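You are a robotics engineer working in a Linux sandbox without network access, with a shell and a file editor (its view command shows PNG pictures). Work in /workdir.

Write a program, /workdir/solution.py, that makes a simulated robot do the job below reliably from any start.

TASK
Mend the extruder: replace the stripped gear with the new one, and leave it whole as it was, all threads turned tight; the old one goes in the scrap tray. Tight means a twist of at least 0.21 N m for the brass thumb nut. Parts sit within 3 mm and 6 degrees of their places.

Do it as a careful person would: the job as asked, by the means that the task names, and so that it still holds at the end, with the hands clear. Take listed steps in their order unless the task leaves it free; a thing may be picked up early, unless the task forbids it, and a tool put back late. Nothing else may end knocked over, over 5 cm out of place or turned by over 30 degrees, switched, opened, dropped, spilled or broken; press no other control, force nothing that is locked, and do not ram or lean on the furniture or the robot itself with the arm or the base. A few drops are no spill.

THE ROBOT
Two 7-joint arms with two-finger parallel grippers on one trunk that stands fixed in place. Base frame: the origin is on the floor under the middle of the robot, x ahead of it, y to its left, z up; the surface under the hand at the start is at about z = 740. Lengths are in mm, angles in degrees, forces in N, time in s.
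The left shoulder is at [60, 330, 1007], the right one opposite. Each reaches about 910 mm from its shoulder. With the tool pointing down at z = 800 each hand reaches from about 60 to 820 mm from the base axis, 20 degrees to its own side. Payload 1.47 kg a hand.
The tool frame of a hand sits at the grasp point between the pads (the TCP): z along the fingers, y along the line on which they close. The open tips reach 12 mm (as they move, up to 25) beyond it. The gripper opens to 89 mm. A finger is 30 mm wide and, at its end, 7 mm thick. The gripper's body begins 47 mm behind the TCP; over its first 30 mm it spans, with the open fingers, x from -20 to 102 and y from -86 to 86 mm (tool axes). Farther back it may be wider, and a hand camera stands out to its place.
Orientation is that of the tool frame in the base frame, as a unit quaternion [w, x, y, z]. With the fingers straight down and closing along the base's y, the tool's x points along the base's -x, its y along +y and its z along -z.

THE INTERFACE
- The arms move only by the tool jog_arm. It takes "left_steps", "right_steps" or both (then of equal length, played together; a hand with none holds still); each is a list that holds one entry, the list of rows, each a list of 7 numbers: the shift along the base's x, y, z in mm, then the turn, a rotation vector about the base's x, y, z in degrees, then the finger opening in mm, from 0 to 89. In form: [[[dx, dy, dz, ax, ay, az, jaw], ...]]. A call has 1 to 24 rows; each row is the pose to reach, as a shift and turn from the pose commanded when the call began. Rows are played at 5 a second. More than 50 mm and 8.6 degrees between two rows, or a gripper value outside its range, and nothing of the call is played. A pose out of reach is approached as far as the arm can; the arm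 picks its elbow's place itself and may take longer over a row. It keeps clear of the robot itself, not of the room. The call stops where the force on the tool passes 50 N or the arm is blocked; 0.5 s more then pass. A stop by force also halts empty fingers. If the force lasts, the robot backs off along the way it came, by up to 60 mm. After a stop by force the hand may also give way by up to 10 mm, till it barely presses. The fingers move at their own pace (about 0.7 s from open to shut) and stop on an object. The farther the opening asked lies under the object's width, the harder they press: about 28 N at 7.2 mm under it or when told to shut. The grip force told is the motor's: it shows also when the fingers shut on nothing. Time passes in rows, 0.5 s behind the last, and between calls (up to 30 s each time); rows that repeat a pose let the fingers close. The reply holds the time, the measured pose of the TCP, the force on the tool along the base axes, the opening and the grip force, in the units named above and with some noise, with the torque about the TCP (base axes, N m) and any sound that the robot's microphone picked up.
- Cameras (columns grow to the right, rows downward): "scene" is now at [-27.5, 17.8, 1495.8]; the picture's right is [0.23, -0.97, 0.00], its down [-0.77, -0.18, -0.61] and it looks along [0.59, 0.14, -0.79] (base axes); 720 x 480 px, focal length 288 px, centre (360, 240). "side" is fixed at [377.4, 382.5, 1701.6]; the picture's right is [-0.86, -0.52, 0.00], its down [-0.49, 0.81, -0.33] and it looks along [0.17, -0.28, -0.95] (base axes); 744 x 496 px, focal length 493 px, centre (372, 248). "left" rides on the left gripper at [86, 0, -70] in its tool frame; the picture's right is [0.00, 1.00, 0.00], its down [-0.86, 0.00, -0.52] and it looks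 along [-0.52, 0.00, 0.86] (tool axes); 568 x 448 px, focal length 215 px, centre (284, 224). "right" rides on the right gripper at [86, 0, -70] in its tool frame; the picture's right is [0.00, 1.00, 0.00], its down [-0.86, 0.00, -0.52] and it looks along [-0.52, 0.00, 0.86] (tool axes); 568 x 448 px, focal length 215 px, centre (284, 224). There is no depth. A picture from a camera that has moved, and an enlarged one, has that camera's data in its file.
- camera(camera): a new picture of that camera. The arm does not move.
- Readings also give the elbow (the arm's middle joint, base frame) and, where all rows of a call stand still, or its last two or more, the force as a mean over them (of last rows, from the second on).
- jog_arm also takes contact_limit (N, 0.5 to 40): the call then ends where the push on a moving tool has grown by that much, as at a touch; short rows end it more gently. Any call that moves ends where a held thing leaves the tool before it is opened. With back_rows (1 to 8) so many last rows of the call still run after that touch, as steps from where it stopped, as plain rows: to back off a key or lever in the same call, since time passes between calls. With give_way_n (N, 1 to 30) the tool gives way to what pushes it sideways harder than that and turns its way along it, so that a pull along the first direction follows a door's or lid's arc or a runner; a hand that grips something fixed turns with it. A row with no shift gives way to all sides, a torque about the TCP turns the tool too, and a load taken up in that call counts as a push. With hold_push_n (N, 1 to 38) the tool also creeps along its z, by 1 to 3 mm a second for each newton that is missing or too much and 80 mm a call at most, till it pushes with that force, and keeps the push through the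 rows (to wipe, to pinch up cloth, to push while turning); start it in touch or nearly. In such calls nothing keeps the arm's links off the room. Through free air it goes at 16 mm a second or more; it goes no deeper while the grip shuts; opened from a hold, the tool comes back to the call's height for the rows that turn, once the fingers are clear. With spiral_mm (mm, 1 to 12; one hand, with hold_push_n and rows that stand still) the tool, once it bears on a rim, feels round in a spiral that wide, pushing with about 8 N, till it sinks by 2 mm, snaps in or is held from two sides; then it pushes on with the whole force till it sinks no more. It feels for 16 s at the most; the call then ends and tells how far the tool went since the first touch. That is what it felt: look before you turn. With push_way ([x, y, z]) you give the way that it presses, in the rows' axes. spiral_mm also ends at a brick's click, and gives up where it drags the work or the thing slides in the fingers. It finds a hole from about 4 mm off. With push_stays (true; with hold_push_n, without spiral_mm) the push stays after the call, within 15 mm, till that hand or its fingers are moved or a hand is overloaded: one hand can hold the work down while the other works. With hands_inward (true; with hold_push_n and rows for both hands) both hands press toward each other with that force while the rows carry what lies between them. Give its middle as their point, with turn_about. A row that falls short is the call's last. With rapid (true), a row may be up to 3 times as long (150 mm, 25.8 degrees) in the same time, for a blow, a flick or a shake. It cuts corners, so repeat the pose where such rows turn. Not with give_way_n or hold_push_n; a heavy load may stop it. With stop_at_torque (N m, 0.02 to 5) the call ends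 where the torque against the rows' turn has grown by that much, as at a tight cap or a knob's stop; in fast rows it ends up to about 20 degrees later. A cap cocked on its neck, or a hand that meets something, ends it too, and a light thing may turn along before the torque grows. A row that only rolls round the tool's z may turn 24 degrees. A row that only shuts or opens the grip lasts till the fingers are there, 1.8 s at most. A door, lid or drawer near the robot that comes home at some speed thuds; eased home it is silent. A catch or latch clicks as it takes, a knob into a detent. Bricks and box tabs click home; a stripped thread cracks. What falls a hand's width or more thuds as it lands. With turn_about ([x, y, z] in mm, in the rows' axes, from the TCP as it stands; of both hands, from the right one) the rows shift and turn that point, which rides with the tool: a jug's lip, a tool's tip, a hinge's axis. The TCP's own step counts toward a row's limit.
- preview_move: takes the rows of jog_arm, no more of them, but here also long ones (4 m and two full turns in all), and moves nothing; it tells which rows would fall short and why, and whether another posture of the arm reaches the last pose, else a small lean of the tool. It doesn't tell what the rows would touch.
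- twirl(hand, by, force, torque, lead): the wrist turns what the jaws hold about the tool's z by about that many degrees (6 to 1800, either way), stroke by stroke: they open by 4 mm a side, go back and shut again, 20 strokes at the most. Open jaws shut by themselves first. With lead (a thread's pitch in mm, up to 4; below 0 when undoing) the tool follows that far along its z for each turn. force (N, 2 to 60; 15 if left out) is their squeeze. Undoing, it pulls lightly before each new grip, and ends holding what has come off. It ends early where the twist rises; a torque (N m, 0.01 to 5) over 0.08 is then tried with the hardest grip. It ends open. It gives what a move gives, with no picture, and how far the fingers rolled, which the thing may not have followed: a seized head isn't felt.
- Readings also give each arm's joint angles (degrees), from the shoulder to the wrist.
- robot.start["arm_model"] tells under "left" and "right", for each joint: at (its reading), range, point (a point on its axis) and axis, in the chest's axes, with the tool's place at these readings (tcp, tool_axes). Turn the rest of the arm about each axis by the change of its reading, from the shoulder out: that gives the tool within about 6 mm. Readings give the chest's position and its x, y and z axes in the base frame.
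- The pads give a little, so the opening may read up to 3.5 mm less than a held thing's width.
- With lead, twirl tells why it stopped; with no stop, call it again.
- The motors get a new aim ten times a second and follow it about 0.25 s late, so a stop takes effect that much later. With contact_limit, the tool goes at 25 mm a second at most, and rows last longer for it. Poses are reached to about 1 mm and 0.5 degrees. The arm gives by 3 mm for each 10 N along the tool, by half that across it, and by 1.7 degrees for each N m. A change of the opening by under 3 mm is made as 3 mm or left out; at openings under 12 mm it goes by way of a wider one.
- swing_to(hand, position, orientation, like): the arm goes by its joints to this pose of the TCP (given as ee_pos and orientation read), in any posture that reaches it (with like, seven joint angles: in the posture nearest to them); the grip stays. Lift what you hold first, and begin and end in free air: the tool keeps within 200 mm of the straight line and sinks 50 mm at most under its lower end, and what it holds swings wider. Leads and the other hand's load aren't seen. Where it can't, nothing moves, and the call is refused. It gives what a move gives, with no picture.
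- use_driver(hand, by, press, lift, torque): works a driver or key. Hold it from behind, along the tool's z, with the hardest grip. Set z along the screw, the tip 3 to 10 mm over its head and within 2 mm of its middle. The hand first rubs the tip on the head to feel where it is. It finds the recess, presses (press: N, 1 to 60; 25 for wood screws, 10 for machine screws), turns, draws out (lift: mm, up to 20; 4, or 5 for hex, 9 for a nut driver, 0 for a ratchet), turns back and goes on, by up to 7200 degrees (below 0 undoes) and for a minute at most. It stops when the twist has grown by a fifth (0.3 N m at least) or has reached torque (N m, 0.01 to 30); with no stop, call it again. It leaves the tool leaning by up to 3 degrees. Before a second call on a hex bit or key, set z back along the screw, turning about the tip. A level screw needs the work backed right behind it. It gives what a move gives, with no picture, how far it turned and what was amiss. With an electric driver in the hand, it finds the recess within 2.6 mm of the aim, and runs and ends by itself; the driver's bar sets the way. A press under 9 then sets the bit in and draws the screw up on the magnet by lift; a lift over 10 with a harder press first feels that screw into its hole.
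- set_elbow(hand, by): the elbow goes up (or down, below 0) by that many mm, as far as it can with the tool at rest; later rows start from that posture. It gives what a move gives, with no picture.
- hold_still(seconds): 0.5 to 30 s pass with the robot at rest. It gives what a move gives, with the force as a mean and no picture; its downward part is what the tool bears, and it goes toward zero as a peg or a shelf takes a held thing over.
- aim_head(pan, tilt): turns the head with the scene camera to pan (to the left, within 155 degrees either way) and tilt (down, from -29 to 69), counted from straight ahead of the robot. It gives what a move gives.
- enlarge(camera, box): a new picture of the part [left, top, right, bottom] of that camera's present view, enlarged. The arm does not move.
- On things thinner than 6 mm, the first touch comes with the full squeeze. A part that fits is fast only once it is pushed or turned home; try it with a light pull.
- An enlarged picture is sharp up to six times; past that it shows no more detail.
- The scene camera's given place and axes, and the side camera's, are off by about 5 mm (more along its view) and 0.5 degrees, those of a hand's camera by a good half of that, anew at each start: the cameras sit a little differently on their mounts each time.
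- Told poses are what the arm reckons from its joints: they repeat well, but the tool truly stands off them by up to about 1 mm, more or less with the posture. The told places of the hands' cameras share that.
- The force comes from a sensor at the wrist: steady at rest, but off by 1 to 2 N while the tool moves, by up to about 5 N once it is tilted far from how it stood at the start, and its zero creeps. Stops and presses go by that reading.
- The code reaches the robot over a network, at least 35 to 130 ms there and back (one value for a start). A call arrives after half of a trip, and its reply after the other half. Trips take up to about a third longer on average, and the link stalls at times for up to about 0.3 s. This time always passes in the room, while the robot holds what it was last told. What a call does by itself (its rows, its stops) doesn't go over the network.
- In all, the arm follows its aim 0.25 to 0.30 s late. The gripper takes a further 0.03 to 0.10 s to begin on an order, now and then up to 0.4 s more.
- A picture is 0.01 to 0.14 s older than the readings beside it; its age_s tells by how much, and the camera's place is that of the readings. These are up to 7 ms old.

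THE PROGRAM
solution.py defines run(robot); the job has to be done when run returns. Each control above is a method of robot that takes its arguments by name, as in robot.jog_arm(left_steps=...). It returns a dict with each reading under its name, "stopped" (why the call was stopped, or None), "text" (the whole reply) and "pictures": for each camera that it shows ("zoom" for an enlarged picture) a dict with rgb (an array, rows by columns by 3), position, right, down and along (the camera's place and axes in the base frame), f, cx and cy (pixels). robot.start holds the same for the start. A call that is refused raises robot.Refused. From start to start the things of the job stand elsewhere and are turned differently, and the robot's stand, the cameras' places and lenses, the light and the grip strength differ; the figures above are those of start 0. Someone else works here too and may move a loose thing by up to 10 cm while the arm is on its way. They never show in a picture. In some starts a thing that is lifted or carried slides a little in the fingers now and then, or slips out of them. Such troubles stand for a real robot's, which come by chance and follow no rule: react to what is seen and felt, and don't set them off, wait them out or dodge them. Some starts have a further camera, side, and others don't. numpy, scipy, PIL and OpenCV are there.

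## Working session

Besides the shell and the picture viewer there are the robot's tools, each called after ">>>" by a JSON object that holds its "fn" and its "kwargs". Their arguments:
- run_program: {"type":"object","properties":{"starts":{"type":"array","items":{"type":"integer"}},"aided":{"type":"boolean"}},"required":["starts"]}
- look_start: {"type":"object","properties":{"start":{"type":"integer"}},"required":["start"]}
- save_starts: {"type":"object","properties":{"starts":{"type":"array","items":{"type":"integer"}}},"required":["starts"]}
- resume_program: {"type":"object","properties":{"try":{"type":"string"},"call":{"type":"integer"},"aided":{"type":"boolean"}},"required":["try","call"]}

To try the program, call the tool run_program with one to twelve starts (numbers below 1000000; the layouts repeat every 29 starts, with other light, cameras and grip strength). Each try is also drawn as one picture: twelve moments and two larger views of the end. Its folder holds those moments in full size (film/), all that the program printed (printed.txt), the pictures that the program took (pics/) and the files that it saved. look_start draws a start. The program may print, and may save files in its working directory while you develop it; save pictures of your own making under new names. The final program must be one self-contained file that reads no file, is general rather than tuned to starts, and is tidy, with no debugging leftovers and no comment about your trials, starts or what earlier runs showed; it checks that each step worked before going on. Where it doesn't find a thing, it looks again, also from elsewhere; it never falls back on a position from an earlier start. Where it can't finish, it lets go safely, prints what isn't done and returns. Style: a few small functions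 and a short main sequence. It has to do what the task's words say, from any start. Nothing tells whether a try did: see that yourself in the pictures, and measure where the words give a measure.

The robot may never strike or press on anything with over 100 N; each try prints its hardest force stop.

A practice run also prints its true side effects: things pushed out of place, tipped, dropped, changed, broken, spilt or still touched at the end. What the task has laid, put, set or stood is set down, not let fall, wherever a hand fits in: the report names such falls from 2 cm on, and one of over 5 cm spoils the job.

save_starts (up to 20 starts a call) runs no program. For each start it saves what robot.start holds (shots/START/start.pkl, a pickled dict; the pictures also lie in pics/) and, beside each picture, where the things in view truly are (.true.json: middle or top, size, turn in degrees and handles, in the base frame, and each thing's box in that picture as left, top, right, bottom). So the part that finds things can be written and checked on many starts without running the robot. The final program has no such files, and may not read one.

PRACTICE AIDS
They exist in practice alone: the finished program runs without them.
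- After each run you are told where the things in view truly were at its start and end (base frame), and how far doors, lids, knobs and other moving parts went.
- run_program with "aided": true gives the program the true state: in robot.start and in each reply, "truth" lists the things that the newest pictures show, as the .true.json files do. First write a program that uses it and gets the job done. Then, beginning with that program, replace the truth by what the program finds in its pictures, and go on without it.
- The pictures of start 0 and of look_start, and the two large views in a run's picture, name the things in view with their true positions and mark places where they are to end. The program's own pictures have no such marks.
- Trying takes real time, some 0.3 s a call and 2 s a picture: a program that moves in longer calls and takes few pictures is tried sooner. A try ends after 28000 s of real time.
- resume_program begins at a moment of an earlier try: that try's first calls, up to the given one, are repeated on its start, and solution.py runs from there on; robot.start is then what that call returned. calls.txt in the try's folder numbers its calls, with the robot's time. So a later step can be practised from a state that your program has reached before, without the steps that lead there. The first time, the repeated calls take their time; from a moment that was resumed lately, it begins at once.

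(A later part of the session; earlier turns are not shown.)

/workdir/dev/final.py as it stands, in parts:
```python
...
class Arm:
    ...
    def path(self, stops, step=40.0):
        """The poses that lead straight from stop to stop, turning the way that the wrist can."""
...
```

View /workdir/mine/m2002.png

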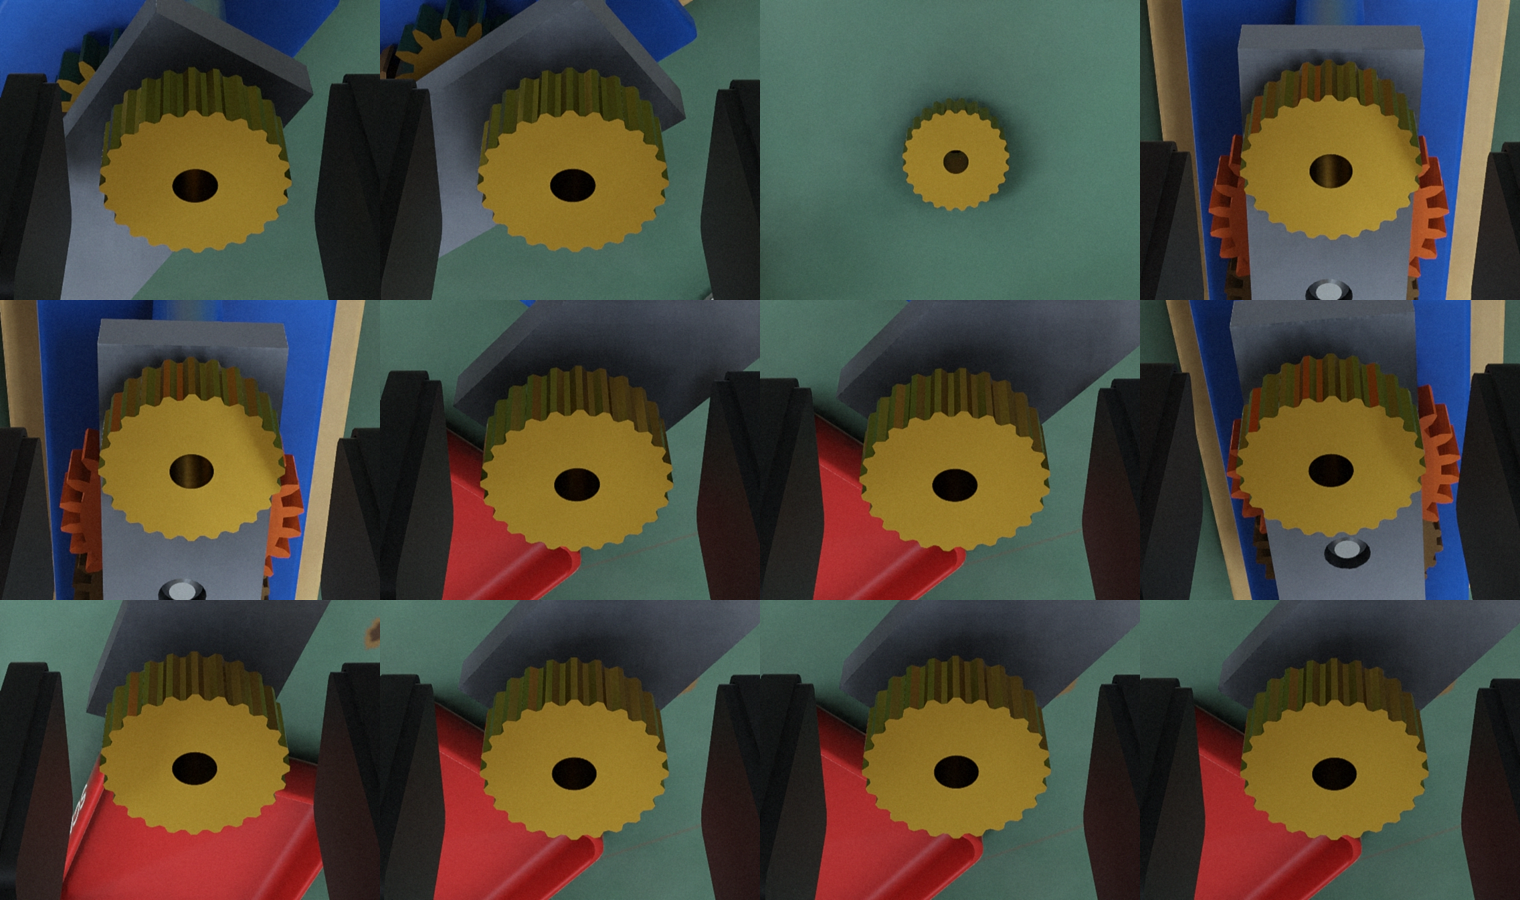

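>>> {"fn": "run_program", "kwargs": {"starts": [2001,2004,2011,2012,2013,2014,2015,2016,2017,2018,2019,2020]}}

```text
start 2001: the program ran to its end; ended at 1613 s after 444 calls; force stops 0; side effects: none; picture: runs/044_start2001/film.png
truly, at the start (base frame, mm): new gear middle [527.0, 336.0, 753.0], turned -160.0 degrees; large drive gear middle [533.0, 59.0, 828.0], turned -90.0 degrees; gear bridge middle [533.0, 90.0, 844.0], turned -90.0 degrees; brass thumb nut middle [533.0, 163.0, 855.0], turned -90.0 degrees; brass thumb nut middle [533.0, 17.0, 855.0], turned -90.0 degrees; stripped gear middle [533.0, 96.0, 818.0], turned -90.0 degrees; scrap tray top [588.0, -135.0, 744.0], turned -90.0 degrees; scrap tray middle [588.0, -135.0, 751.0], turned -90.0 degrees
truly, at the end (base frame, mm): new gear middle [534.0, 96.0, 818.0], turned -150.0 degrees; large drive gear middle [533.0, 60.0, 828.0], turned -90.0 degrees; gear bridge middle [532.0, 90.0, 844.0], turned -90.0 degrees; brass thumb nut middle [533.0, 163.0, 855.0], turned -136.0 degrees; brass thumb nut middle [533.0, 17.0, 855.0], turned 91.0 degrees; stripped gear middle [587.0, -135.0, 757.0], turned -150.0 degrees; scrap tray top [588.0, -135.0, 744.0], turned -90.0 degrees
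The first thumb nut stands a twist of 0.26 N m.
The second thumb nut stands a twist of 0.25 N m.
The extruder is mended.

start 2004: the program ran to its end; ended at 1304 s after 341 calls; force stops 0; side effects: none; picture: runs/044_start2004/film.png
truly, at the start (base frame, mm): new gear middle [469.0, 119.0, 753.0], turned -159.0 degrees; large drive gear middle [583.0, 9.0, 828.0], turned -90.0 degrees; gear bridge middle [583.0, 40.0, 844.0], turned -90.0 degrees; brass thumb nut middle [583.0, 113.0, 855.0], turned -90.0 degrees; brass thumb nut middle [583.0, -33.0, 855.0], turned -90.0 degrees; stripped gear middle [583.0, 46.0, 818.0], turned -90.0 degrees; scrap tray top [638.0, -185.0, 744.0], turned -90.0 degrees; scrap tray middle [638.0, -185.0, 751.0], turned -90.0 degrees
truly, at the end (base frame, mm): new gear middle [583.0, 46.0, 818.0], turned -150.0 degrees; large drive gear middle [583.0, 9.0, 828.0], turned -90.0 degrees; gear bridge middle [583.0, 40.0, 844.0], turned -90.0 degrees; brass thumb nut middle [583.0, 113.0, 855.0], turned 115.0 degrees; brass thumb nut middle [583.0, -33.0, 855.0], turned 169.0 degrees; stripped gear middle [639.0, -187.0, 757.0], turned -150.0 degrees; scrap tray top [638.0, -185.0, 744.0], turned -90.0 degrees
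The first thumb nut stands a twist of 0.27 N m.
The second thumb nut stands a twist of 0.32 N m.
The extruder is mended.

start 2011: the program ran to its end; ended at 1947 s after 534 calls; force stops 0; side effects: none; picture: runs/044_start2011/film.png
truly, at the start (base frame, mm): new gear middle [538.0, 259.0, 753.0], turned -142.0 degrees; large drive gear middle [633.0, 9.0, 828.0], turned -90.0 degrees; gear bridge middle [633.0, 40.0, 844.0], turned -90.0 degrees; brass thumb nut middle [633.0, 113.0, 855.0], turned -90.0 degrees; brass thumb nut middle [633.0, -33.0, 855.0], turned -90.0 degrees; stripped gear middle [633.0, 46.0, 818.0], turned -90.0 degrees; scrap tray top [688.0, -185.0, 744.0], turned -90.0 degrees; scrap tray middle [688.0, -185.0, 751.0], turned -90.0 degrees
truly, at the end (base frame, mm): new gear middle [633.0, 46.0, 818.0], turned -148.0 degrees; large drive gear middle [633.0, 9.0, 828.0], turned 45.0 degrees; gear bridge middle [634.0, 40.0, 844.0], turned -90.0 degrees; brass thumb nut middle [633.0, 113.0, 855.0], turned -60.0 degrees; brass thumb nut middle [633.0, -33.0, 855.0], turned 32.0 degrees; stripped gear middle [689.0, -183.0, 757.0], turned -150.0 degrees; scrap tray top [688.0, -185.0, 744.0], turned -90.0 degrees
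Looking for the first thumb nut anew, as the left arm was stopped (stopped in row 10 (left hand): the held thing left the tool; the commanded pose is now the measured one).
Looking for the drive gear anew, as the left arm was stopped (stopped in row 11 (left hand): the held thing left the tool; the commanded pose is now the measured one).
Looking for the first thumb nut anew, as the left arm was stopped (stopped in row 14 (left hand): the held thing left the tool; the commanded pose is now the measured one).
The first thumb nut stands a twist of 0.34 N m.
The second thumb nut stands a twist of 0.34 N m.
The extruder is mended.

start 2012: the program ran to its end; ended at 1379 s after 412 calls; force stops 0; side effects: none; picture: runs/044_start2012/film.png
truly, at the start (base frame, mm): new gear middle [806.0, -3.0, 753.0], turned 102.0 degrees; large drive gear middle [683.0, 59.0, 828.0], turned -90.0 degrees; gear bridge middle [683.0, 90.0, 844.0], turned -90.0 degrees; brass thumb nut middle [683.0, 163.0, 855.0], turned -90.0 degrees; brass thumb nut middle [683.0, 17.0, 855.0], turned -90.0 degrees; stripped gear middle [683.0, 96.0, 818.0], turned -90.0 degrees; scrap tray top [738.0, -135.0, 744.0], turned -90.0 degrees
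truly, at the end (base frame, mm): new gear middle [683.0, 96.0, 818.0], turned 120.0 degrees; large drive gear middle [683.0, 60.0, 828.0], turned -90.0 degrees; gear bridge middle [683.0, 91.0, 844.0], turned -90.0 degrees; brass thumb nut middle [683.0, 163.0, 855.0], turned 16.0 degrees; brass thumb nut middle [683.0, 17.0, 855.0], turned 65.0 degrees; stripped gear middle [739.0, -134.0, 757.0], turned -150.0 degrees; scrap tray top [738.0, -135.0, 744.0], turned -90.0 degrees
The first thumb nut stands a twist of 0.28 N m.
The second thumb nut stands a twist of 0.27 N m.
The extruder is mended.

start 2013: the program ran to its end; ended at 1258 s after 356 calls; force stops 0; side effects: none; picture: runs/044_start2013/film.png
truly, at the start (base frame, mm): new gear middle [378.0, 255.0, 753.0], turned -165.0 degrees; large drive gear middle [533.0, 59.0, 828.0], turned -90.0 degrees; gear bridge middle [533.0, 90.0, 844.0], turned -90.0 degrees; brass thumb nut middle [533.0, 163.0, 855.0], turned -90.0 degrees; brass thumb nut middle [533.0, 17.0, 855.0], turned -90.0 degrees; stripped gear middle [533.0, 96.0, 818.0], turned -90.0 degrees; scrap tray top [530.0, -82.0, 744.0], turned 99.0 degrees; scrap tray middle [530.0, -82.0, 751.0], turned 99.0 degrees
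truly, at the end (base frame, mm): new gear middle [533.0, 96.0, 818.0], turned -180.0 degrees; large drive gear middle [533.0, 59.0, 828.0], turned -90.0 degrees; gear bridge middle [534.0, 89.0, 844.0], turned -90.0 degrees; brass thumb nut middle [533.0, 163.0, 855.0], turned 73.0 degrees; brass thumb nut middle [533.0, 17.0, 855.0], turned -175.0 degrees; stripped gear middle [535.0, -82.0, 757.0], turned -141.0 degrees; scrap tray top [530.0, -82.0, 744.0], turned 99.0 degrees
The first thumb nut stands a twist of 0.34 N m.
The second thumb nut stands a twist of 0.30 N m.
The extruder is mended.

start 2014: the program ran to its end; ended at 1690 s after 445 calls; force stops 0; side effects: none; picture: runs/044_start2014/film.png
truly, at the start (base frame, mm): new gear middle [530.0, 171.0, 753.0], turned 172.0 degrees; large drive gear middle [533.0, -41.0, 828.0], turned -90.0 degrees; gear bridge middle [533.0, -10.0, 844.0], turned -90.0 degrees; brass thumb nut middle [533.0, 63.0, 855.0], turned -90.0 degrees; brass thumb nut middle [533.0, -83.0, 855.0], turned -90.0 degrees; stripped gear middle [533.0, -4.0, 818.0], turned -90.0 degrees; scrap tray top [487.0, -167.0, 744.0], turned 10.0 degrees; scrap tray middle [487.0, -167.0, 751.0], turned 10.0 degrees
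truly, at the end (base frame, mm): new gear middle [534.0, -4.0, 818.0], turned -180.0 degrees; large drive gear middle [533.0, -41.0, 828.0], turned -90.0 degrees; gear bridge middle [533.0, -10.0, 844.0], turned -90.0 degrees; brass thumb nut middle [533.0, 63.0, 855.0], turned -81.0 degrees; brass thumb nut middle [533.0, -83.0, 855.0], turned -147.0 degrees; stripped gear middle [486.0, -165.0, 757.0], turned 100.0 degrees; scrap tray top [487.0, -167.0, 744.0], turned 10.0 degrees
The first thumb nut stands a twist of 0.27 N m.
The second thumb nut stands a twist of 0.28 N m.
The extruder is mended.

start 2015: the program ran to its end; ended at 1376 s after 370 calls; force stops 0; side effects: none; picture: runs/044_start2015/film.png
truly, at the start (base frame, mm): new gear middle [593.0, 241.0, 753.0], turned -117.0 degrees; large drive gear middle [633.0, 10.0, 828.0], turned -90.0 degrees; gear bridge middle [633.0, 40.0, 844.0], turned -90.0 degrees; brass thumb nut middle [633.0, 113.0, 855.0], turned -90.0 degrees; brass thumb nut middle [633.0, -33.0, 855.0], turned -90.0 degrees; stripped gear middle [633.0, 46.0, 818.0], turned -90.0 degrees; scrap tray top [605.0, -133.0, 744.0], turned -118.0 degrees; scrap tray middle [605.0, -133.0, 751.0], turned -118.0 degrees
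truly, at the end (base frame, mm): new gear middle [633.0, 46.0, 818.0], turned -120.0 degrees; large drive gear middle [633.0, 10.0, 828.0], turned -90.0 degrees; gear bridge middle [633.0, 40.0, 844.0], turned -90.0 degrees; brass thumb nut middle [633.0, 113.0, 855.0], turned -165.0 degrees; brass thumb nut middle [633.0, -33.0, 855.0], turned 5.0 degrees; stripped gear middle [605.0, -133.0, 757.0], turned -28.0 degrees; scrap tray top [605.0, -133.0, 744.0], turned -118.0 degrees
Looking for the stripped gear anew, as the stripped gear did not come up.
The first thumb nut stands a twist of 0.32 N m.
The second thumb nut stands a twist of 0.30 N m.
The extruder is mended.

start 2016: the program ran to its end; ended at 677 s after 173 calls; force stops 0; side effects: ext nut1 on the floor; picture: runs/044_start2016/film.png
truly, at the start (base frame, mm): new gear middle [551.0, -137.0, 753.0], turned 89.0 degrees; large drive gear middle [533.0, -41.0, 828.0], turned -90.0 degrees; gear bridge middle [533.0, -10.0, 844.0], turned -90.0 degrees; brass thumb nut middle [533.0, 63.0, 855.0], turned -90.0 degrees; brass thumb nut middle [533.0, -83.0, 855.0], turned -90.0 degrees; stripped gear middle [533.0, -4.0, 818.0], turned -90.0 degrees; scrap tray top [588.0, -235.0, 744.0], turned -90.0 degrees; scrap tray middle [588.0, -235.0, 751.0], turned -90.0 degrees
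truly, at the end (base frame, mm): 
Looking for the second thumb nut anew, as the right arm was stopped (stopped in row 5 (right hand): the held thing left the tool; the commanded pose is now the measured one).
Stopped, as the second thumb nut is not to be seen. Not done: unscrew the second thumb nut; take off the bridge; take off the bushing; take off the drive gear; scrap the stripped gear; put on the new gear; put on the drive gear; put on the bushing; put on the bridge; screw on the first thumb nut; screw on the second thumb nut

start 2017: the program ran to its end; ended at 1514 s after 383 calls; force stops 0; side effects: none; picture: runs/044_start2017/film.png
truly, at the start (base frame, mm): new gear middle [658.0, 174.0, 753.0], turned -109.0 degrees; large drive gear middle [533.0, 59.0, 828.0], turned -90.0 degrees; gear bridge middle [533.0, 90.0, 844.0], turned -90.0 degrees; brass thumb nut middle [533.0, 163.0, 855.0], turned -90.0 degrees; brass thumb nut middle [533.0, 17.0, 855.0], turned -90.0 degrees; stripped gear middle [533.0, 96.0, 818.0], turned -90.0 degrees; scrap tray top [588.0, -135.0, 744.0], turned -90.0 degrees; scrap tray middle [588.0, -135.0, 751.0], turned -90.0 degrees
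truly, at the end (base frame, mm): new gear middle [533.0, 96.0, 818.0], turned -120.0 degrees; large drive gear middle [533.0, 59.0, 828.0], turned -91.0 degrees; gear bridge middle [534.0, 90.0, 844.0], turned -90.0 degrees; brass thumb nut middle [533.0, 163.0, 855.0], turned -12.0 degrees; brass thumb nut middle [533.0, 17.0, 855.0], turned -26.0 degrees; stripped gear middle [589.0, -134.0, 757.0], turned -150.0 degrees; scrap tray top [588.0, -135.0, 744.0], turned -90.0 degrees
Looking for the new gear anew, as the new gear is not where it was.
The first thumb nut stands a twist of 0.30 N m.
The second thumb nut stands a twist of 0.35 N m.
The extruder is mended.

start 2018: the program ran to its end; ended at 1285 s after 340 calls; force stops 0; side effects: none; picture: runs/044_start2018/film.png
truly, at the start (base frame, mm): new gear middle [768.0, 98.0, 753.0], turned -156.0 degrees; large drive gear middle [633.0, -40.0, 828.0], turned -90.0 degrees; gear bridge middle [633.0, -10.0, 844.0], turned -90.0 degrees; brass thumb nut middle [633.0, 63.0, 855.0], turned -90.0 degrees; brass thumb nut middle [633.0, -83.0, 855.0], turned -90.0 degrees; stripped gear middle [633.0, -4.0, 818.0], turned -90.0 degrees; scrap tray top [688.0, -235.0, 744.0], turned -90.0 degrees
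truly, at the end (base frame, mm): new gear middle [633.0, -4.0, 818.0], turned -150.0 degrees; large drive gear middle [633.0, -40.0, 828.0], turned -90.0 degrees; gear bridge middle [634.0, -9.0, 844.0], turned -90.0 degrees; brass thumb nut middle [633.0, 63.0, 855.0], turned -16.0 degrees; brass thumb nut middle [633.0, -83.0, 855.0], turned -41.0 degrees; stripped gear middle [688.0, -234.0, 757.0], turned -30.0 degrees; scrap tray top [688.0, -235.0, 744.0], turned -90.0 degrees
The first thumb nut stands a twist of 0.33 N m.
The second thumb nut stands a twist of 0.30 N m.
The extruder is mended.

start 2019: the program ran to its end; ended at 1852 s after 466 calls; force stops 0; side effects: none; picture: runs/044_start2019/film.png
truly, at the start (base frame, mm): new gear middle [700.0, 31.0, 753.0], turned -175.0 degrees; large drive gear middle [583.0, -90.0, 828.0], turned -90.0 degrees; gear bridge middle [583.0, -60.0, 844.0], turned -90.0 degrees; brass thumb nut middle [583.0, 13.0, 855.0], turned -90.0 degrees; brass thumb nut middle [583.0, -133.0, 855.0], turned -90.0 degrees; stripped gear middle [583.0, -54.0, 818.0], turned -90.0 degrees; scrap tray top [638.0, -285.0, 744.0], turned -90.0 degrees
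truly, at the end (base frame, mm): new gear middle [583.0, -54.0, 818.0], turned 180.0 degrees; large drive gear middle [583.0, -91.0, 828.0], turned -90.0 degrees; gear bridge middle [583.0, -60.0, 844.0], turned -91.0 degrees; brass thumb nut middle [583.0, 13.0, 855.0], turned 33.0 degrees; brass thumb nut middle [583.0, -133.0, 855.0], turned -11.0 degrees; stripped gear middle [639.0, -285.0, 757.0], turned 150.0 degrees; scrap tray top [638.0, -285.0, 744.0], turned -90.0 degrees
Looking for the stripped gear anew, as the stripped gear did not come to stand where it should.
Looking for the new gear anew, as the new gear is not where it was.
The first thumb nut stands a twist of 0.27 N m.
The second thumb nut stands a twist of 0.29 N m.
The extruder is mended.

start 2020: the program ran to its end; ended at 1285 s after 354 calls; force stops 0; side effects: none; picture: runs/044_start2020/film.png
truly, at the start (base frame, mm): new gear middle [493.0, 79.0, 753.0], turned 139.0 degrees; large drive gear middle [583.0, 10.0, 828.0], turned -90.0 degrees; gear bridge middle [583.0, 40.0, 844.0], turned -90.0 degrees; brass thumb nut middle [583.0, 113.0, 855.0], turned -90.0 degrees; brass thumb nut middle [583.0, -33.0, 855.0], turned -90.0 degrees; stripped gear middle [583.0, 46.0, 818.0], turned -90.0 degrees; scrap tray top [638.0, -185.0, 744.0], turned -90.0 degrees; scrap tray middle [638.0, -185.0, 751.0], turned -90.0 degrees
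truly, at the end (base frame, mm): new gear middle [583.0, 46.0, 818.0], turned -150.0 degrees; large drive gear middle [583.0, 10.0, 828.0], turned -105.0 degrees; gear bridge middle [582.0, 40.0, 844.0], turned -90.0 degrees; brass thumb nut middle [583.0, 113.0, 855.0], turned -166.0 degrees; brass thumb nut middle [583.0, -33.0, 855.0], turned -179.0 degrees; stripped gear middle [638.0, -185.0, 757.0], turned -150.0 degrees; scrap tray top [638.0, -185.0, 744.0], turned -90.0 degrees
The first thumb nut stands a twist of 0.35 N m.
The second thumb nut stands a twist of 0.30 N m.
The extruder is mended.
```

```bash
cd /workdir; cp solution.py dev/keep_044_final.py; cmp solution.py runs/044_start2020/solution.py && echo same; sed -n '85,125p' runs/044_start2016/calls.txt | tr '\n' ';'; ls runs/044_start2016/film
```

```text
same
85 339.7 s jog_arm;86 341.5 s jog_arm;87 343.9 s jog_arm;88 345.1 s jog_arm;89 346.7 s jog_arm;90 346.9 s enlarge;91 349.9 s jog_arm;92 353.5 s swing_to;93 356.9 s jog_arm;94 357.0 s enlarge;95 358.3 s jog_arm;96 358.4 s enlarge;97 359.7 s jog_arm;98 361.8 s jog_arm;99 428.1 s twirl;100 429.1 s jog_arm;101 429.2 s enlarge;102 433.3 s jog_arm;103 498.1 s twirl;104 499.1 s jog_arm;105 499.2 s enlarge;106 503.3 s jog_arm;107 538.6 s twirl;108 540.3 s jog_arm;109 541.5 s jog_arm;110 542.4 s jog_arm;111 546.2 s jog_arm;112 549.6 s swing_to;113 552.8 s jog_arm;114 552.9 s enlarge;115 555.0 s jog_arm;116 555.1 s enlarge;117 560.5 s jog_arm;118 560.6 s enlarge;119 568.2 s jog_arm;120 568.3 s enlarge;121 570.8 s jog_arm;122 570.9 s enlarge;123 573.4 s jog_arm;124 573.5 s enlarge;125 577.5 s jog_arm;00_0s.png
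01_16s.png
02_49s.png
03_69s.png
04_91s.png
05_115s.png
06_149s.png
07_224s.png
08_347s.png
09_539s.png
10_600s.png
11_677s.png
```

View /workdir/runs/044_start2016/film.png

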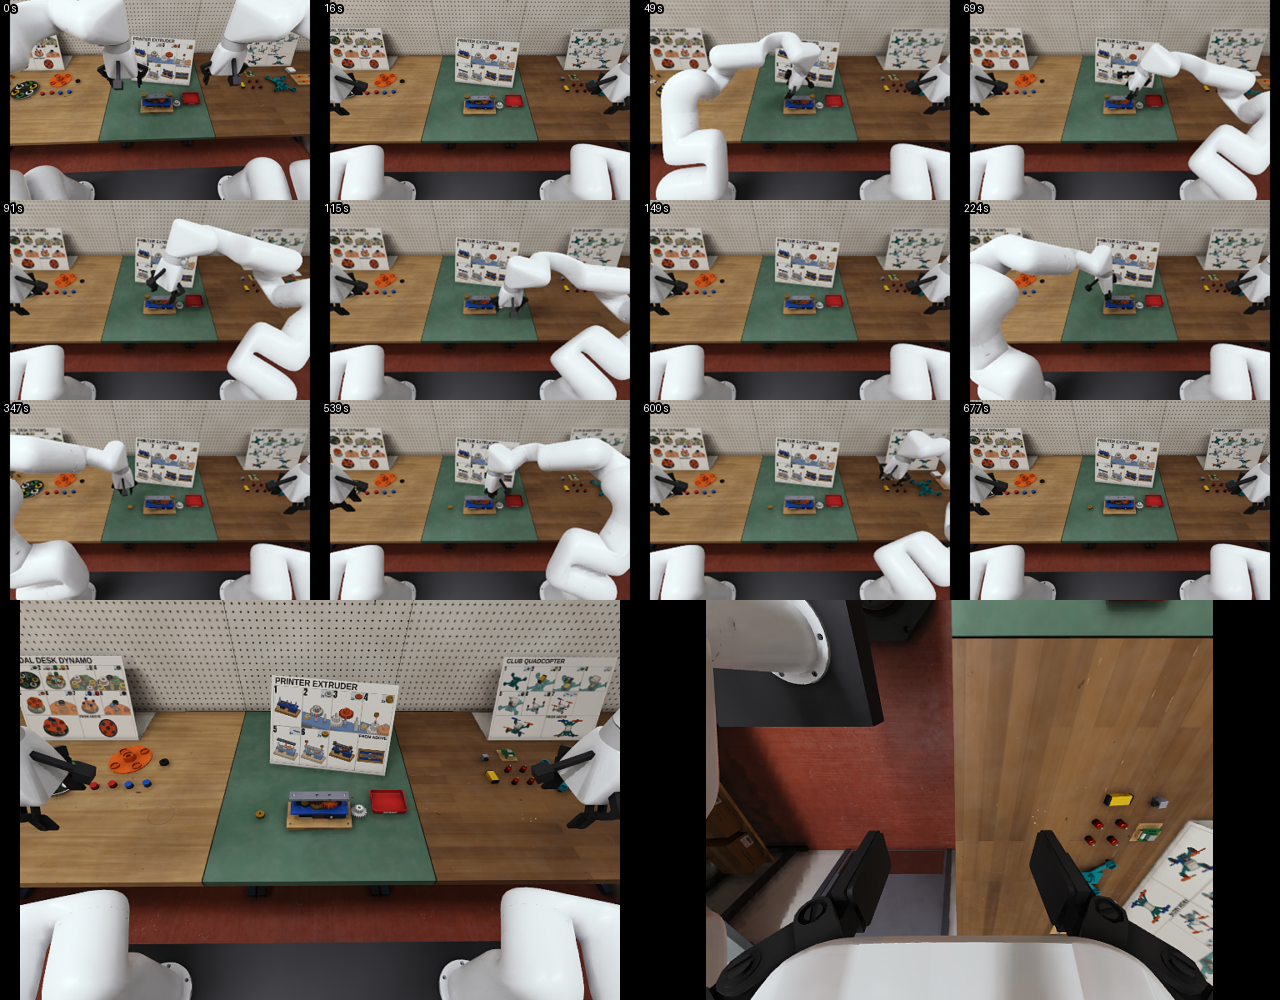

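```bash
cd /workdir; python - <<'EOF'
from PIL import Image, ImageDraw
import glob
S=[2011,2012,2013,2014,2015,2017,2018,2019,2020]
W=Image.new('RGB',(1620,1260))
for i,s in enumerate(S):
    f=sorted(glob.glob(f'runs/044_start{s}/film/*.png'))[-1]
    m=Image.open(f).convert('RGB'); w,h=m.size
    m=m.crop((int(w*.27),int(h*.2),int(w*.73),int(h*.74))).resize((540,420),Image.LANCZOS)
    ImageDraw.Draw(m).text((5,5),str(s),fill=(255,255,0)); W.paste(m,(540*(i%3),420*(i//3)))
W.save('mine/ends044.png'); print(w,h)
EOF
for s in 2015 2017 2019; do echo $s; ls runs/044_start$s/film | tr '\n' ' '; ls runs/044_start$s/pics | grep -c png; done
```

```text
640 400
2015
00_0s.png 01_45s.png 02_62s.png 03_86s.png 04_114s.png 05_220s.png 06_372s.png 07_608s.png 08_710s.png 09_886s.png 10_1089s.png 11_1376s.png 103
2017
00_0s.png 01_44s.png 02_62s.png 03_85s.png 04_101s.png 05_147s.png 06_368s.png 07_670s.png 08_810s.png 09_1019s.png 10_1232s.png 11_1514s.png 104
2019
00_0s.png 01_43s.png 02_69s.png 03_96s.png 04_134s.png 05_360s.png 06_625s.png 07_775s.png 08_982s.png 09_1231s.png 10_1525s.png 11_1852s.png 127
```

View /workdir/mine/ends044.png

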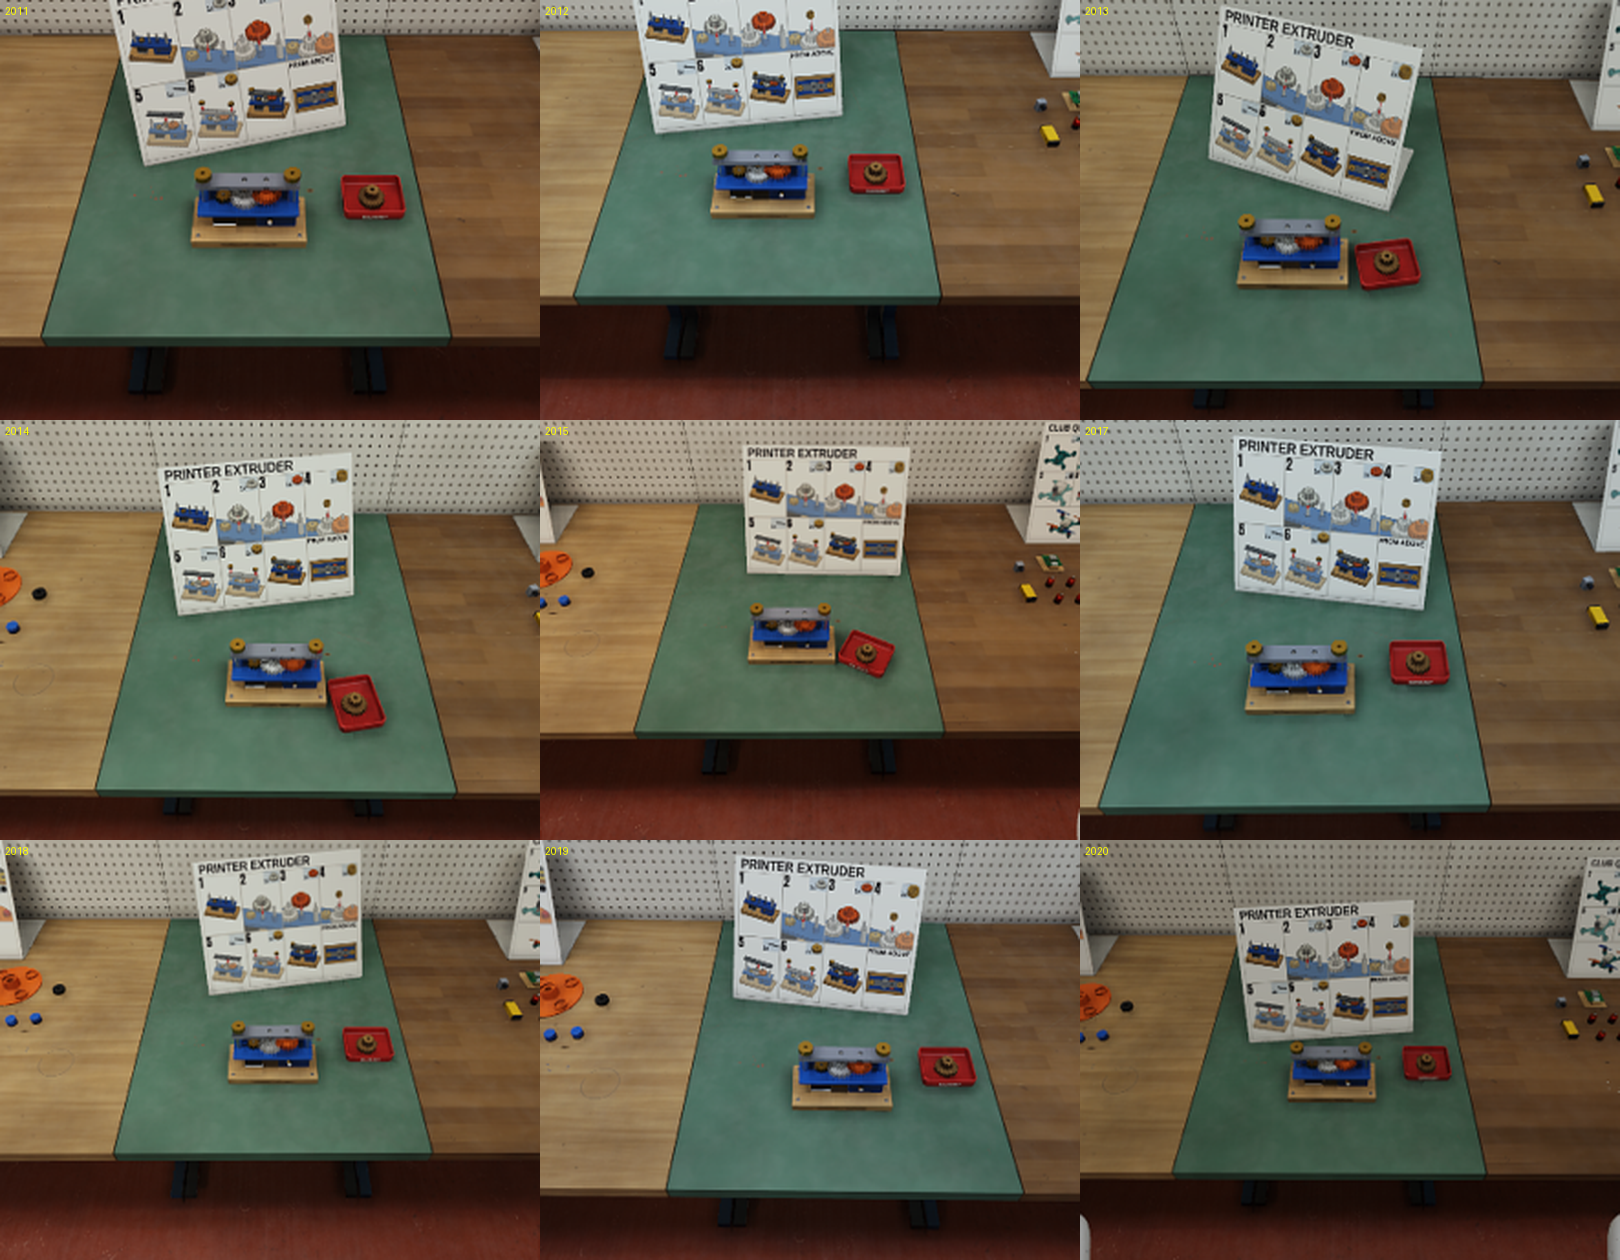

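```bash
cd /workdir; for s in 2015 2019 2017; do echo "== $s"; awk '{printf "%s:%s ", $1, substr($4,1,2)}' runs/044_start$s/calls.txt | fold -w 230 | sed -n '1,12p' | tail -n +4; echo; done; python - <<'EOF'
from PIL import Image, ImageDraw
import glob, os
for s,a,b in ((2015,38,66),(2019,42,84)):
    F=sorted(glob.glob(f'runs/044_start{s}/pics/*.png'))[a:b]
    n=7; W=Image.new('RGB',(n*240,190*((len(F)+n-1)//n)))
    for i,f in enumerate(F):
        m=Image.open(f).convert('RGB').resize((240,190)); ImageDraw.Draw(m).text((3,3),os.path.basename(f)[:3],fill=(255,255,0)); W.paste(m,(240*(i%n),190*(i//n)))
    W.save(f'mine/r{s}.png')
EOF
```

```text
== 2015
115:en 116:jo 117:sw 118:jo 119:en 120:jo 121:en 122:jo 123:jo 124:jo 125:jo 126:jo 127:jo 128:jo 129:jo 130:jo 131:en 132:jo 133:en 134:jo 135:en 136:jo 137:jo 138:jo 139:jo 140:jo 141:jo 142:jo 143:jo 144:jo 145:jo 146:en 147:jo
 148:en 149:jo 150:en 151:jo 152:jo 153:jo 154:jo 155:jo 156:jo 157:jo 158:jo 159:jo 160:jo 161:en 162:jo 163:sw 164:jo 165:en 166:jo 167:en 168:jo 169:en 170:jo 171:en 172:jo 173:jo 174:jo 175:jo 176:jo 177:jo 178:jo 179:sw 180:j
o 181:sw 182:jo 183:en 184:jo 185:en 186:jo 187:en 188:jo 189:en 190:jo 191:en 192:jo 193:en 194:jo 195:en 196:jo 197:en 198:jo 199:sw 200:jo 201:en 202:jo 203:en 204:jo 205:en 206:jo 207:en 208:jo 209:jo 210:jo 211:jo 212:jo 213:
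jo 214:jo 215:jo 216:jo 217:jo 218:en 219:en 220:jo 221:sw 222:jo 223:en 224:jo 225:en 226:jo 227:jo 228:jo 229:jo 230:jo 231:en 232:jo 233:jo 234:jo 235:jo 236:en 237:jo 238:en 239:jo 240:en 241:jo 242:jo 243:jo 244:jo 245:jo 246
:en 247:jo 248:jo 249:jo 250:en 251:jo 252:en 253:jo 254:en 255:jo 256:jo 257:jo 258:jo 259:jo 260:en 261:jo 262:jo 263:jo 264:en 265:jo 266:en 267:jo 268:en 269:jo 270:jo 271:jo 272:jo 273:jo 274:en 275:jo 276:jo 277:jo 278:en 27
9:jo 280:en 281:jo 282:en 283:jo 284:jo 285:jo 286:jo 287:jo 288:en 289:jo 290:jo 291:tw 292:jo 293:en 294:jo 295:tw 296:jo 297:en 298:jo 299:jo 300:jo 301:jo 302:jo 303:jo 304:jo 305:jo 306:jo 307:jo 308:jo 309:jo 310:jo 311:jo 3
12:jo 313:jo 314:jo 315:jo 316:jo 317:jo 318:tw 319:jo 320:en 321:jo 322:jo 323:jo 324:jo 325:jo 326:jo 327:jo 328:jo 329:jo 330:en 331:jo 332:sw 333:jo 334:en 335:jo 336:en 337:jo 338:jo 339:jo 340:jo 341:jo 342:en 343:jo 344:jo 
345:tw 346:jo 347:en 348:jo 349:jo 350:tw 351:jo 352:en 353:jo 354:jo 355:jo 356:jo 357:jo 358:jo 359:jo 360:jo 361:jo 362:jo 363:jo 364:jo 365:jo 366:jo 367:en 368:jo 369:sw 
== 2019
115:jo 116:en 117:jo 118:en 119:jo 120:en 121:jo 122:jo 123:jo 124:jo 125:jo 126:jo 127:jo 128:jo 129:jo 130:jo 131:en 132:jo 133:en 134:jo 135:en 136:jo 137:jo 138:jo 139:jo 140:jo 141:jo 142:jo 143:jo 144:jo 145:jo 146:en 147:jo
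 148:en 149:jo 150:en 151:jo 152:jo 153:jo 154:jo 155:jo 156:jo 157:jo 158:jo 159:jo 160:jo 161:en 162:jo 163:en 164:jo 165:en 166:jo 167:en 168:jo 169:en 170:jo 171:jo 172:jo 173:jo 174:jo 175:jo 176:jo 177:jo 178:jo 179:jo 180:j
o 181:jo 182:jo 183:jo 184:sw 185:jo 186:en 187:jo 188:en 189:jo 190:en 191:jo 192:en 193:jo 194:en 195:jo 196:en 197:jo 198:jo 199:jo 200:jo 201:jo 202:jo 203:jo 204:jo 205:jo 206:en 207:en 208:jo 209:sw 210:jo 211:en 212:jo 213:
en 214:jo 215:jo 216:jo 217:sw 218:jo 219:en 220:jo 221:en 222:jo 223:en 224:jo 225:en 226:jo 227:en 228:jo 229:en 230:jo 231:sw 232:jo 233:en 234:jo 235:en 236:jo 237:en 238:jo 239:en 240:jo 241:en 242:jo 243:en 244:jo 245:en 246
:jo 247:en 248:jo 249:jo 250:en 251:jo 252:en 253:jo 254:en 255:jo 256:en 257:jo 258:en 259:jo 260:en 261:jo 262:en 263:jo 264:en 265:jo 266:sw 267:jo 268:en 269:jo 270:en 271:jo 272:en 273:jo 274:en 275:jo 276:jo 277:jo 278:jo 27
9:jo 280:jo 281:jo 282:jo 283:jo 284:jo 285:en 286:jo 287:sw 288:jo 289:en 290:jo 291:en 292:jo 293:jo 294:jo 295:jo 296:jo 297:en 298:jo 299:jo 300:jo 301:jo 302:en 303:jo 304:en 305:jo 306:en 307:jo 308:jo 309:jo 310:jo 311:jo 3
12:en 313:jo 314:jo 315:jo 316:en 317:jo 318:en 319:jo 320:en 321:jo 322:jo 323:jo 324:jo 325:jo 326:en 327:jo 328:jo 329:jo 330:en 331:jo 332:en 333:jo 334:en 335:jo 336:jo 337:jo 338:jo 339:jo 340:en 341:jo 342:jo 343:jo 344:en 
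345:jo 346:sw 347:jo 348:en 349:jo 350:en 351:jo 352:jo 353:jo 354:jo 355:jo 356:en 357:jo 358:jo 359:tw 360:jo 361:en 362:jo 363:tw 364:jo 365:en 366:jo 367:jo 368:jo 369:jo 370:jo 371:jo 372:jo 373:jo 374:jo 375:jo 376:jo 377:jo
 378:jo 379:jo 380:jo 381:jo 382:jo 383:jo 384:jo 385:jo 386:tw 387:jo 388:en 389:jo 390:jo 391:jo 392:jo 393:jo 394:jo 395:jo 396:jo 397:jo 398:jo 399:jo 400:jo 401:jo 402:jo 403:jo 404:jo 405:jo 406:jo 407:jo 408:jo 409:tw 410:j

== 2017
115:en 116:jo 117:jo 118:tw 119:jo 120:jo 121:jo 122:jo 123:jo 124:jo 125:en 126:jo 127:en 128:jo 129:en 130:jo 131:jo 132:jo 133:jo 134:jo 135:jo 136:jo 137:jo 138:jo 139:en 140:jo 141:en 142:jo 143:en 144:jo 145:jo 146:jo 147:jo
 148:jo 149:jo 150:jo 151:jo 152:jo 153:jo 154:en 155:jo 156:en 157:jo 158:en 159:jo 160:jo 161:jo 162:jo 163:jo 164:jo 165:jo 166:jo 167:jo 168:jo 169:en 170:jo 171:sw 172:jo 173:en 174:jo 175:en 176:jo 177:en 178:jo 179:en 180:j
o 181:jo 182:jo 183:jo 184:jo 185:jo 186:jo 187:jo 188:jo 189:jo 190:en 191:en 192:jo 193:sw 194:jo 195:en 196:jo 197:en 198:jo 199:jo 200:jo 201:sw 202:jo 203:en 204:jo 205:en 206:jo 207:en 208:jo 209:en 210:jo 211:en 212:jo 213:
en 214:jo 215:en 216:jo 217:en 218:jo 219:en 220:jo 221:en 222:jo 223:jo 224:jo 225:jo 226:jo 227:en 228:jo 229:jo 230:jo 231:jo 232:en 233:jo 234:en 235:jo 236:en 237:jo 238:jo 239:jo 240:jo 241:jo 242:en 243:jo 244:jo 245:jo 246
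:en 247:jo 248:en 249:jo 250:en 251:jo 252:jo 253:jo 254:jo 255:jo 256:en 257:jo 258:jo 259:jo 260:en 261:jo 262:en 263:jo 264:en 265:jo 266:jo 267:jo 268:jo 269:jo 270:en 271:jo 272:jo 273:jo 274:en 275:jo 276:en 277:jo 278:en 27
9:jo 280:jo 281:jo 282:jo 283:jo 284:en 285:jo 286:jo 287:tw 288:jo 289:en 290:jo 291:tw 292:jo 293:en 294:jo 295:jo 296:jo 297:jo 298:jo 299:jo 300:jo 301:jo 302:jo 303:jo 304:jo 305:jo 306:jo 307:jo 308:jo 309:jo 310:jo 311:jo 3
12:jo 313:jo 314:tw 315:jo 316:en 317:jo 318:jo 319:jo 320:jo 321:jo 322:jo 323:en 324:jo 325:en 326:jo 327:en 328:jo 329:jo 330:jo 331:jo 332:jo 333:en 334:jo 335:jo 336:tw 337:jo 338:en 339:jo 340:tw 341:jo 342:en 343:jo 344:jo 
345:jo 346:jo 347:jo 348:jo 349:jo 350:jo 351:jo 352:jo 353:jo 354:jo 355:jo 356:jo 357:jo 358:jo 359:jo 360:jo 361:jo 362:jo 363:tw 364:jo 365:en 366:jo 367:jo 368:jo 369:jo 370:jo 371:jo 372:jo 373:jo 374:jo 375:jo 376:jo 377:jo
 378:jo 379:jo 380:jo 381:en 382:jo 383:sw 
```

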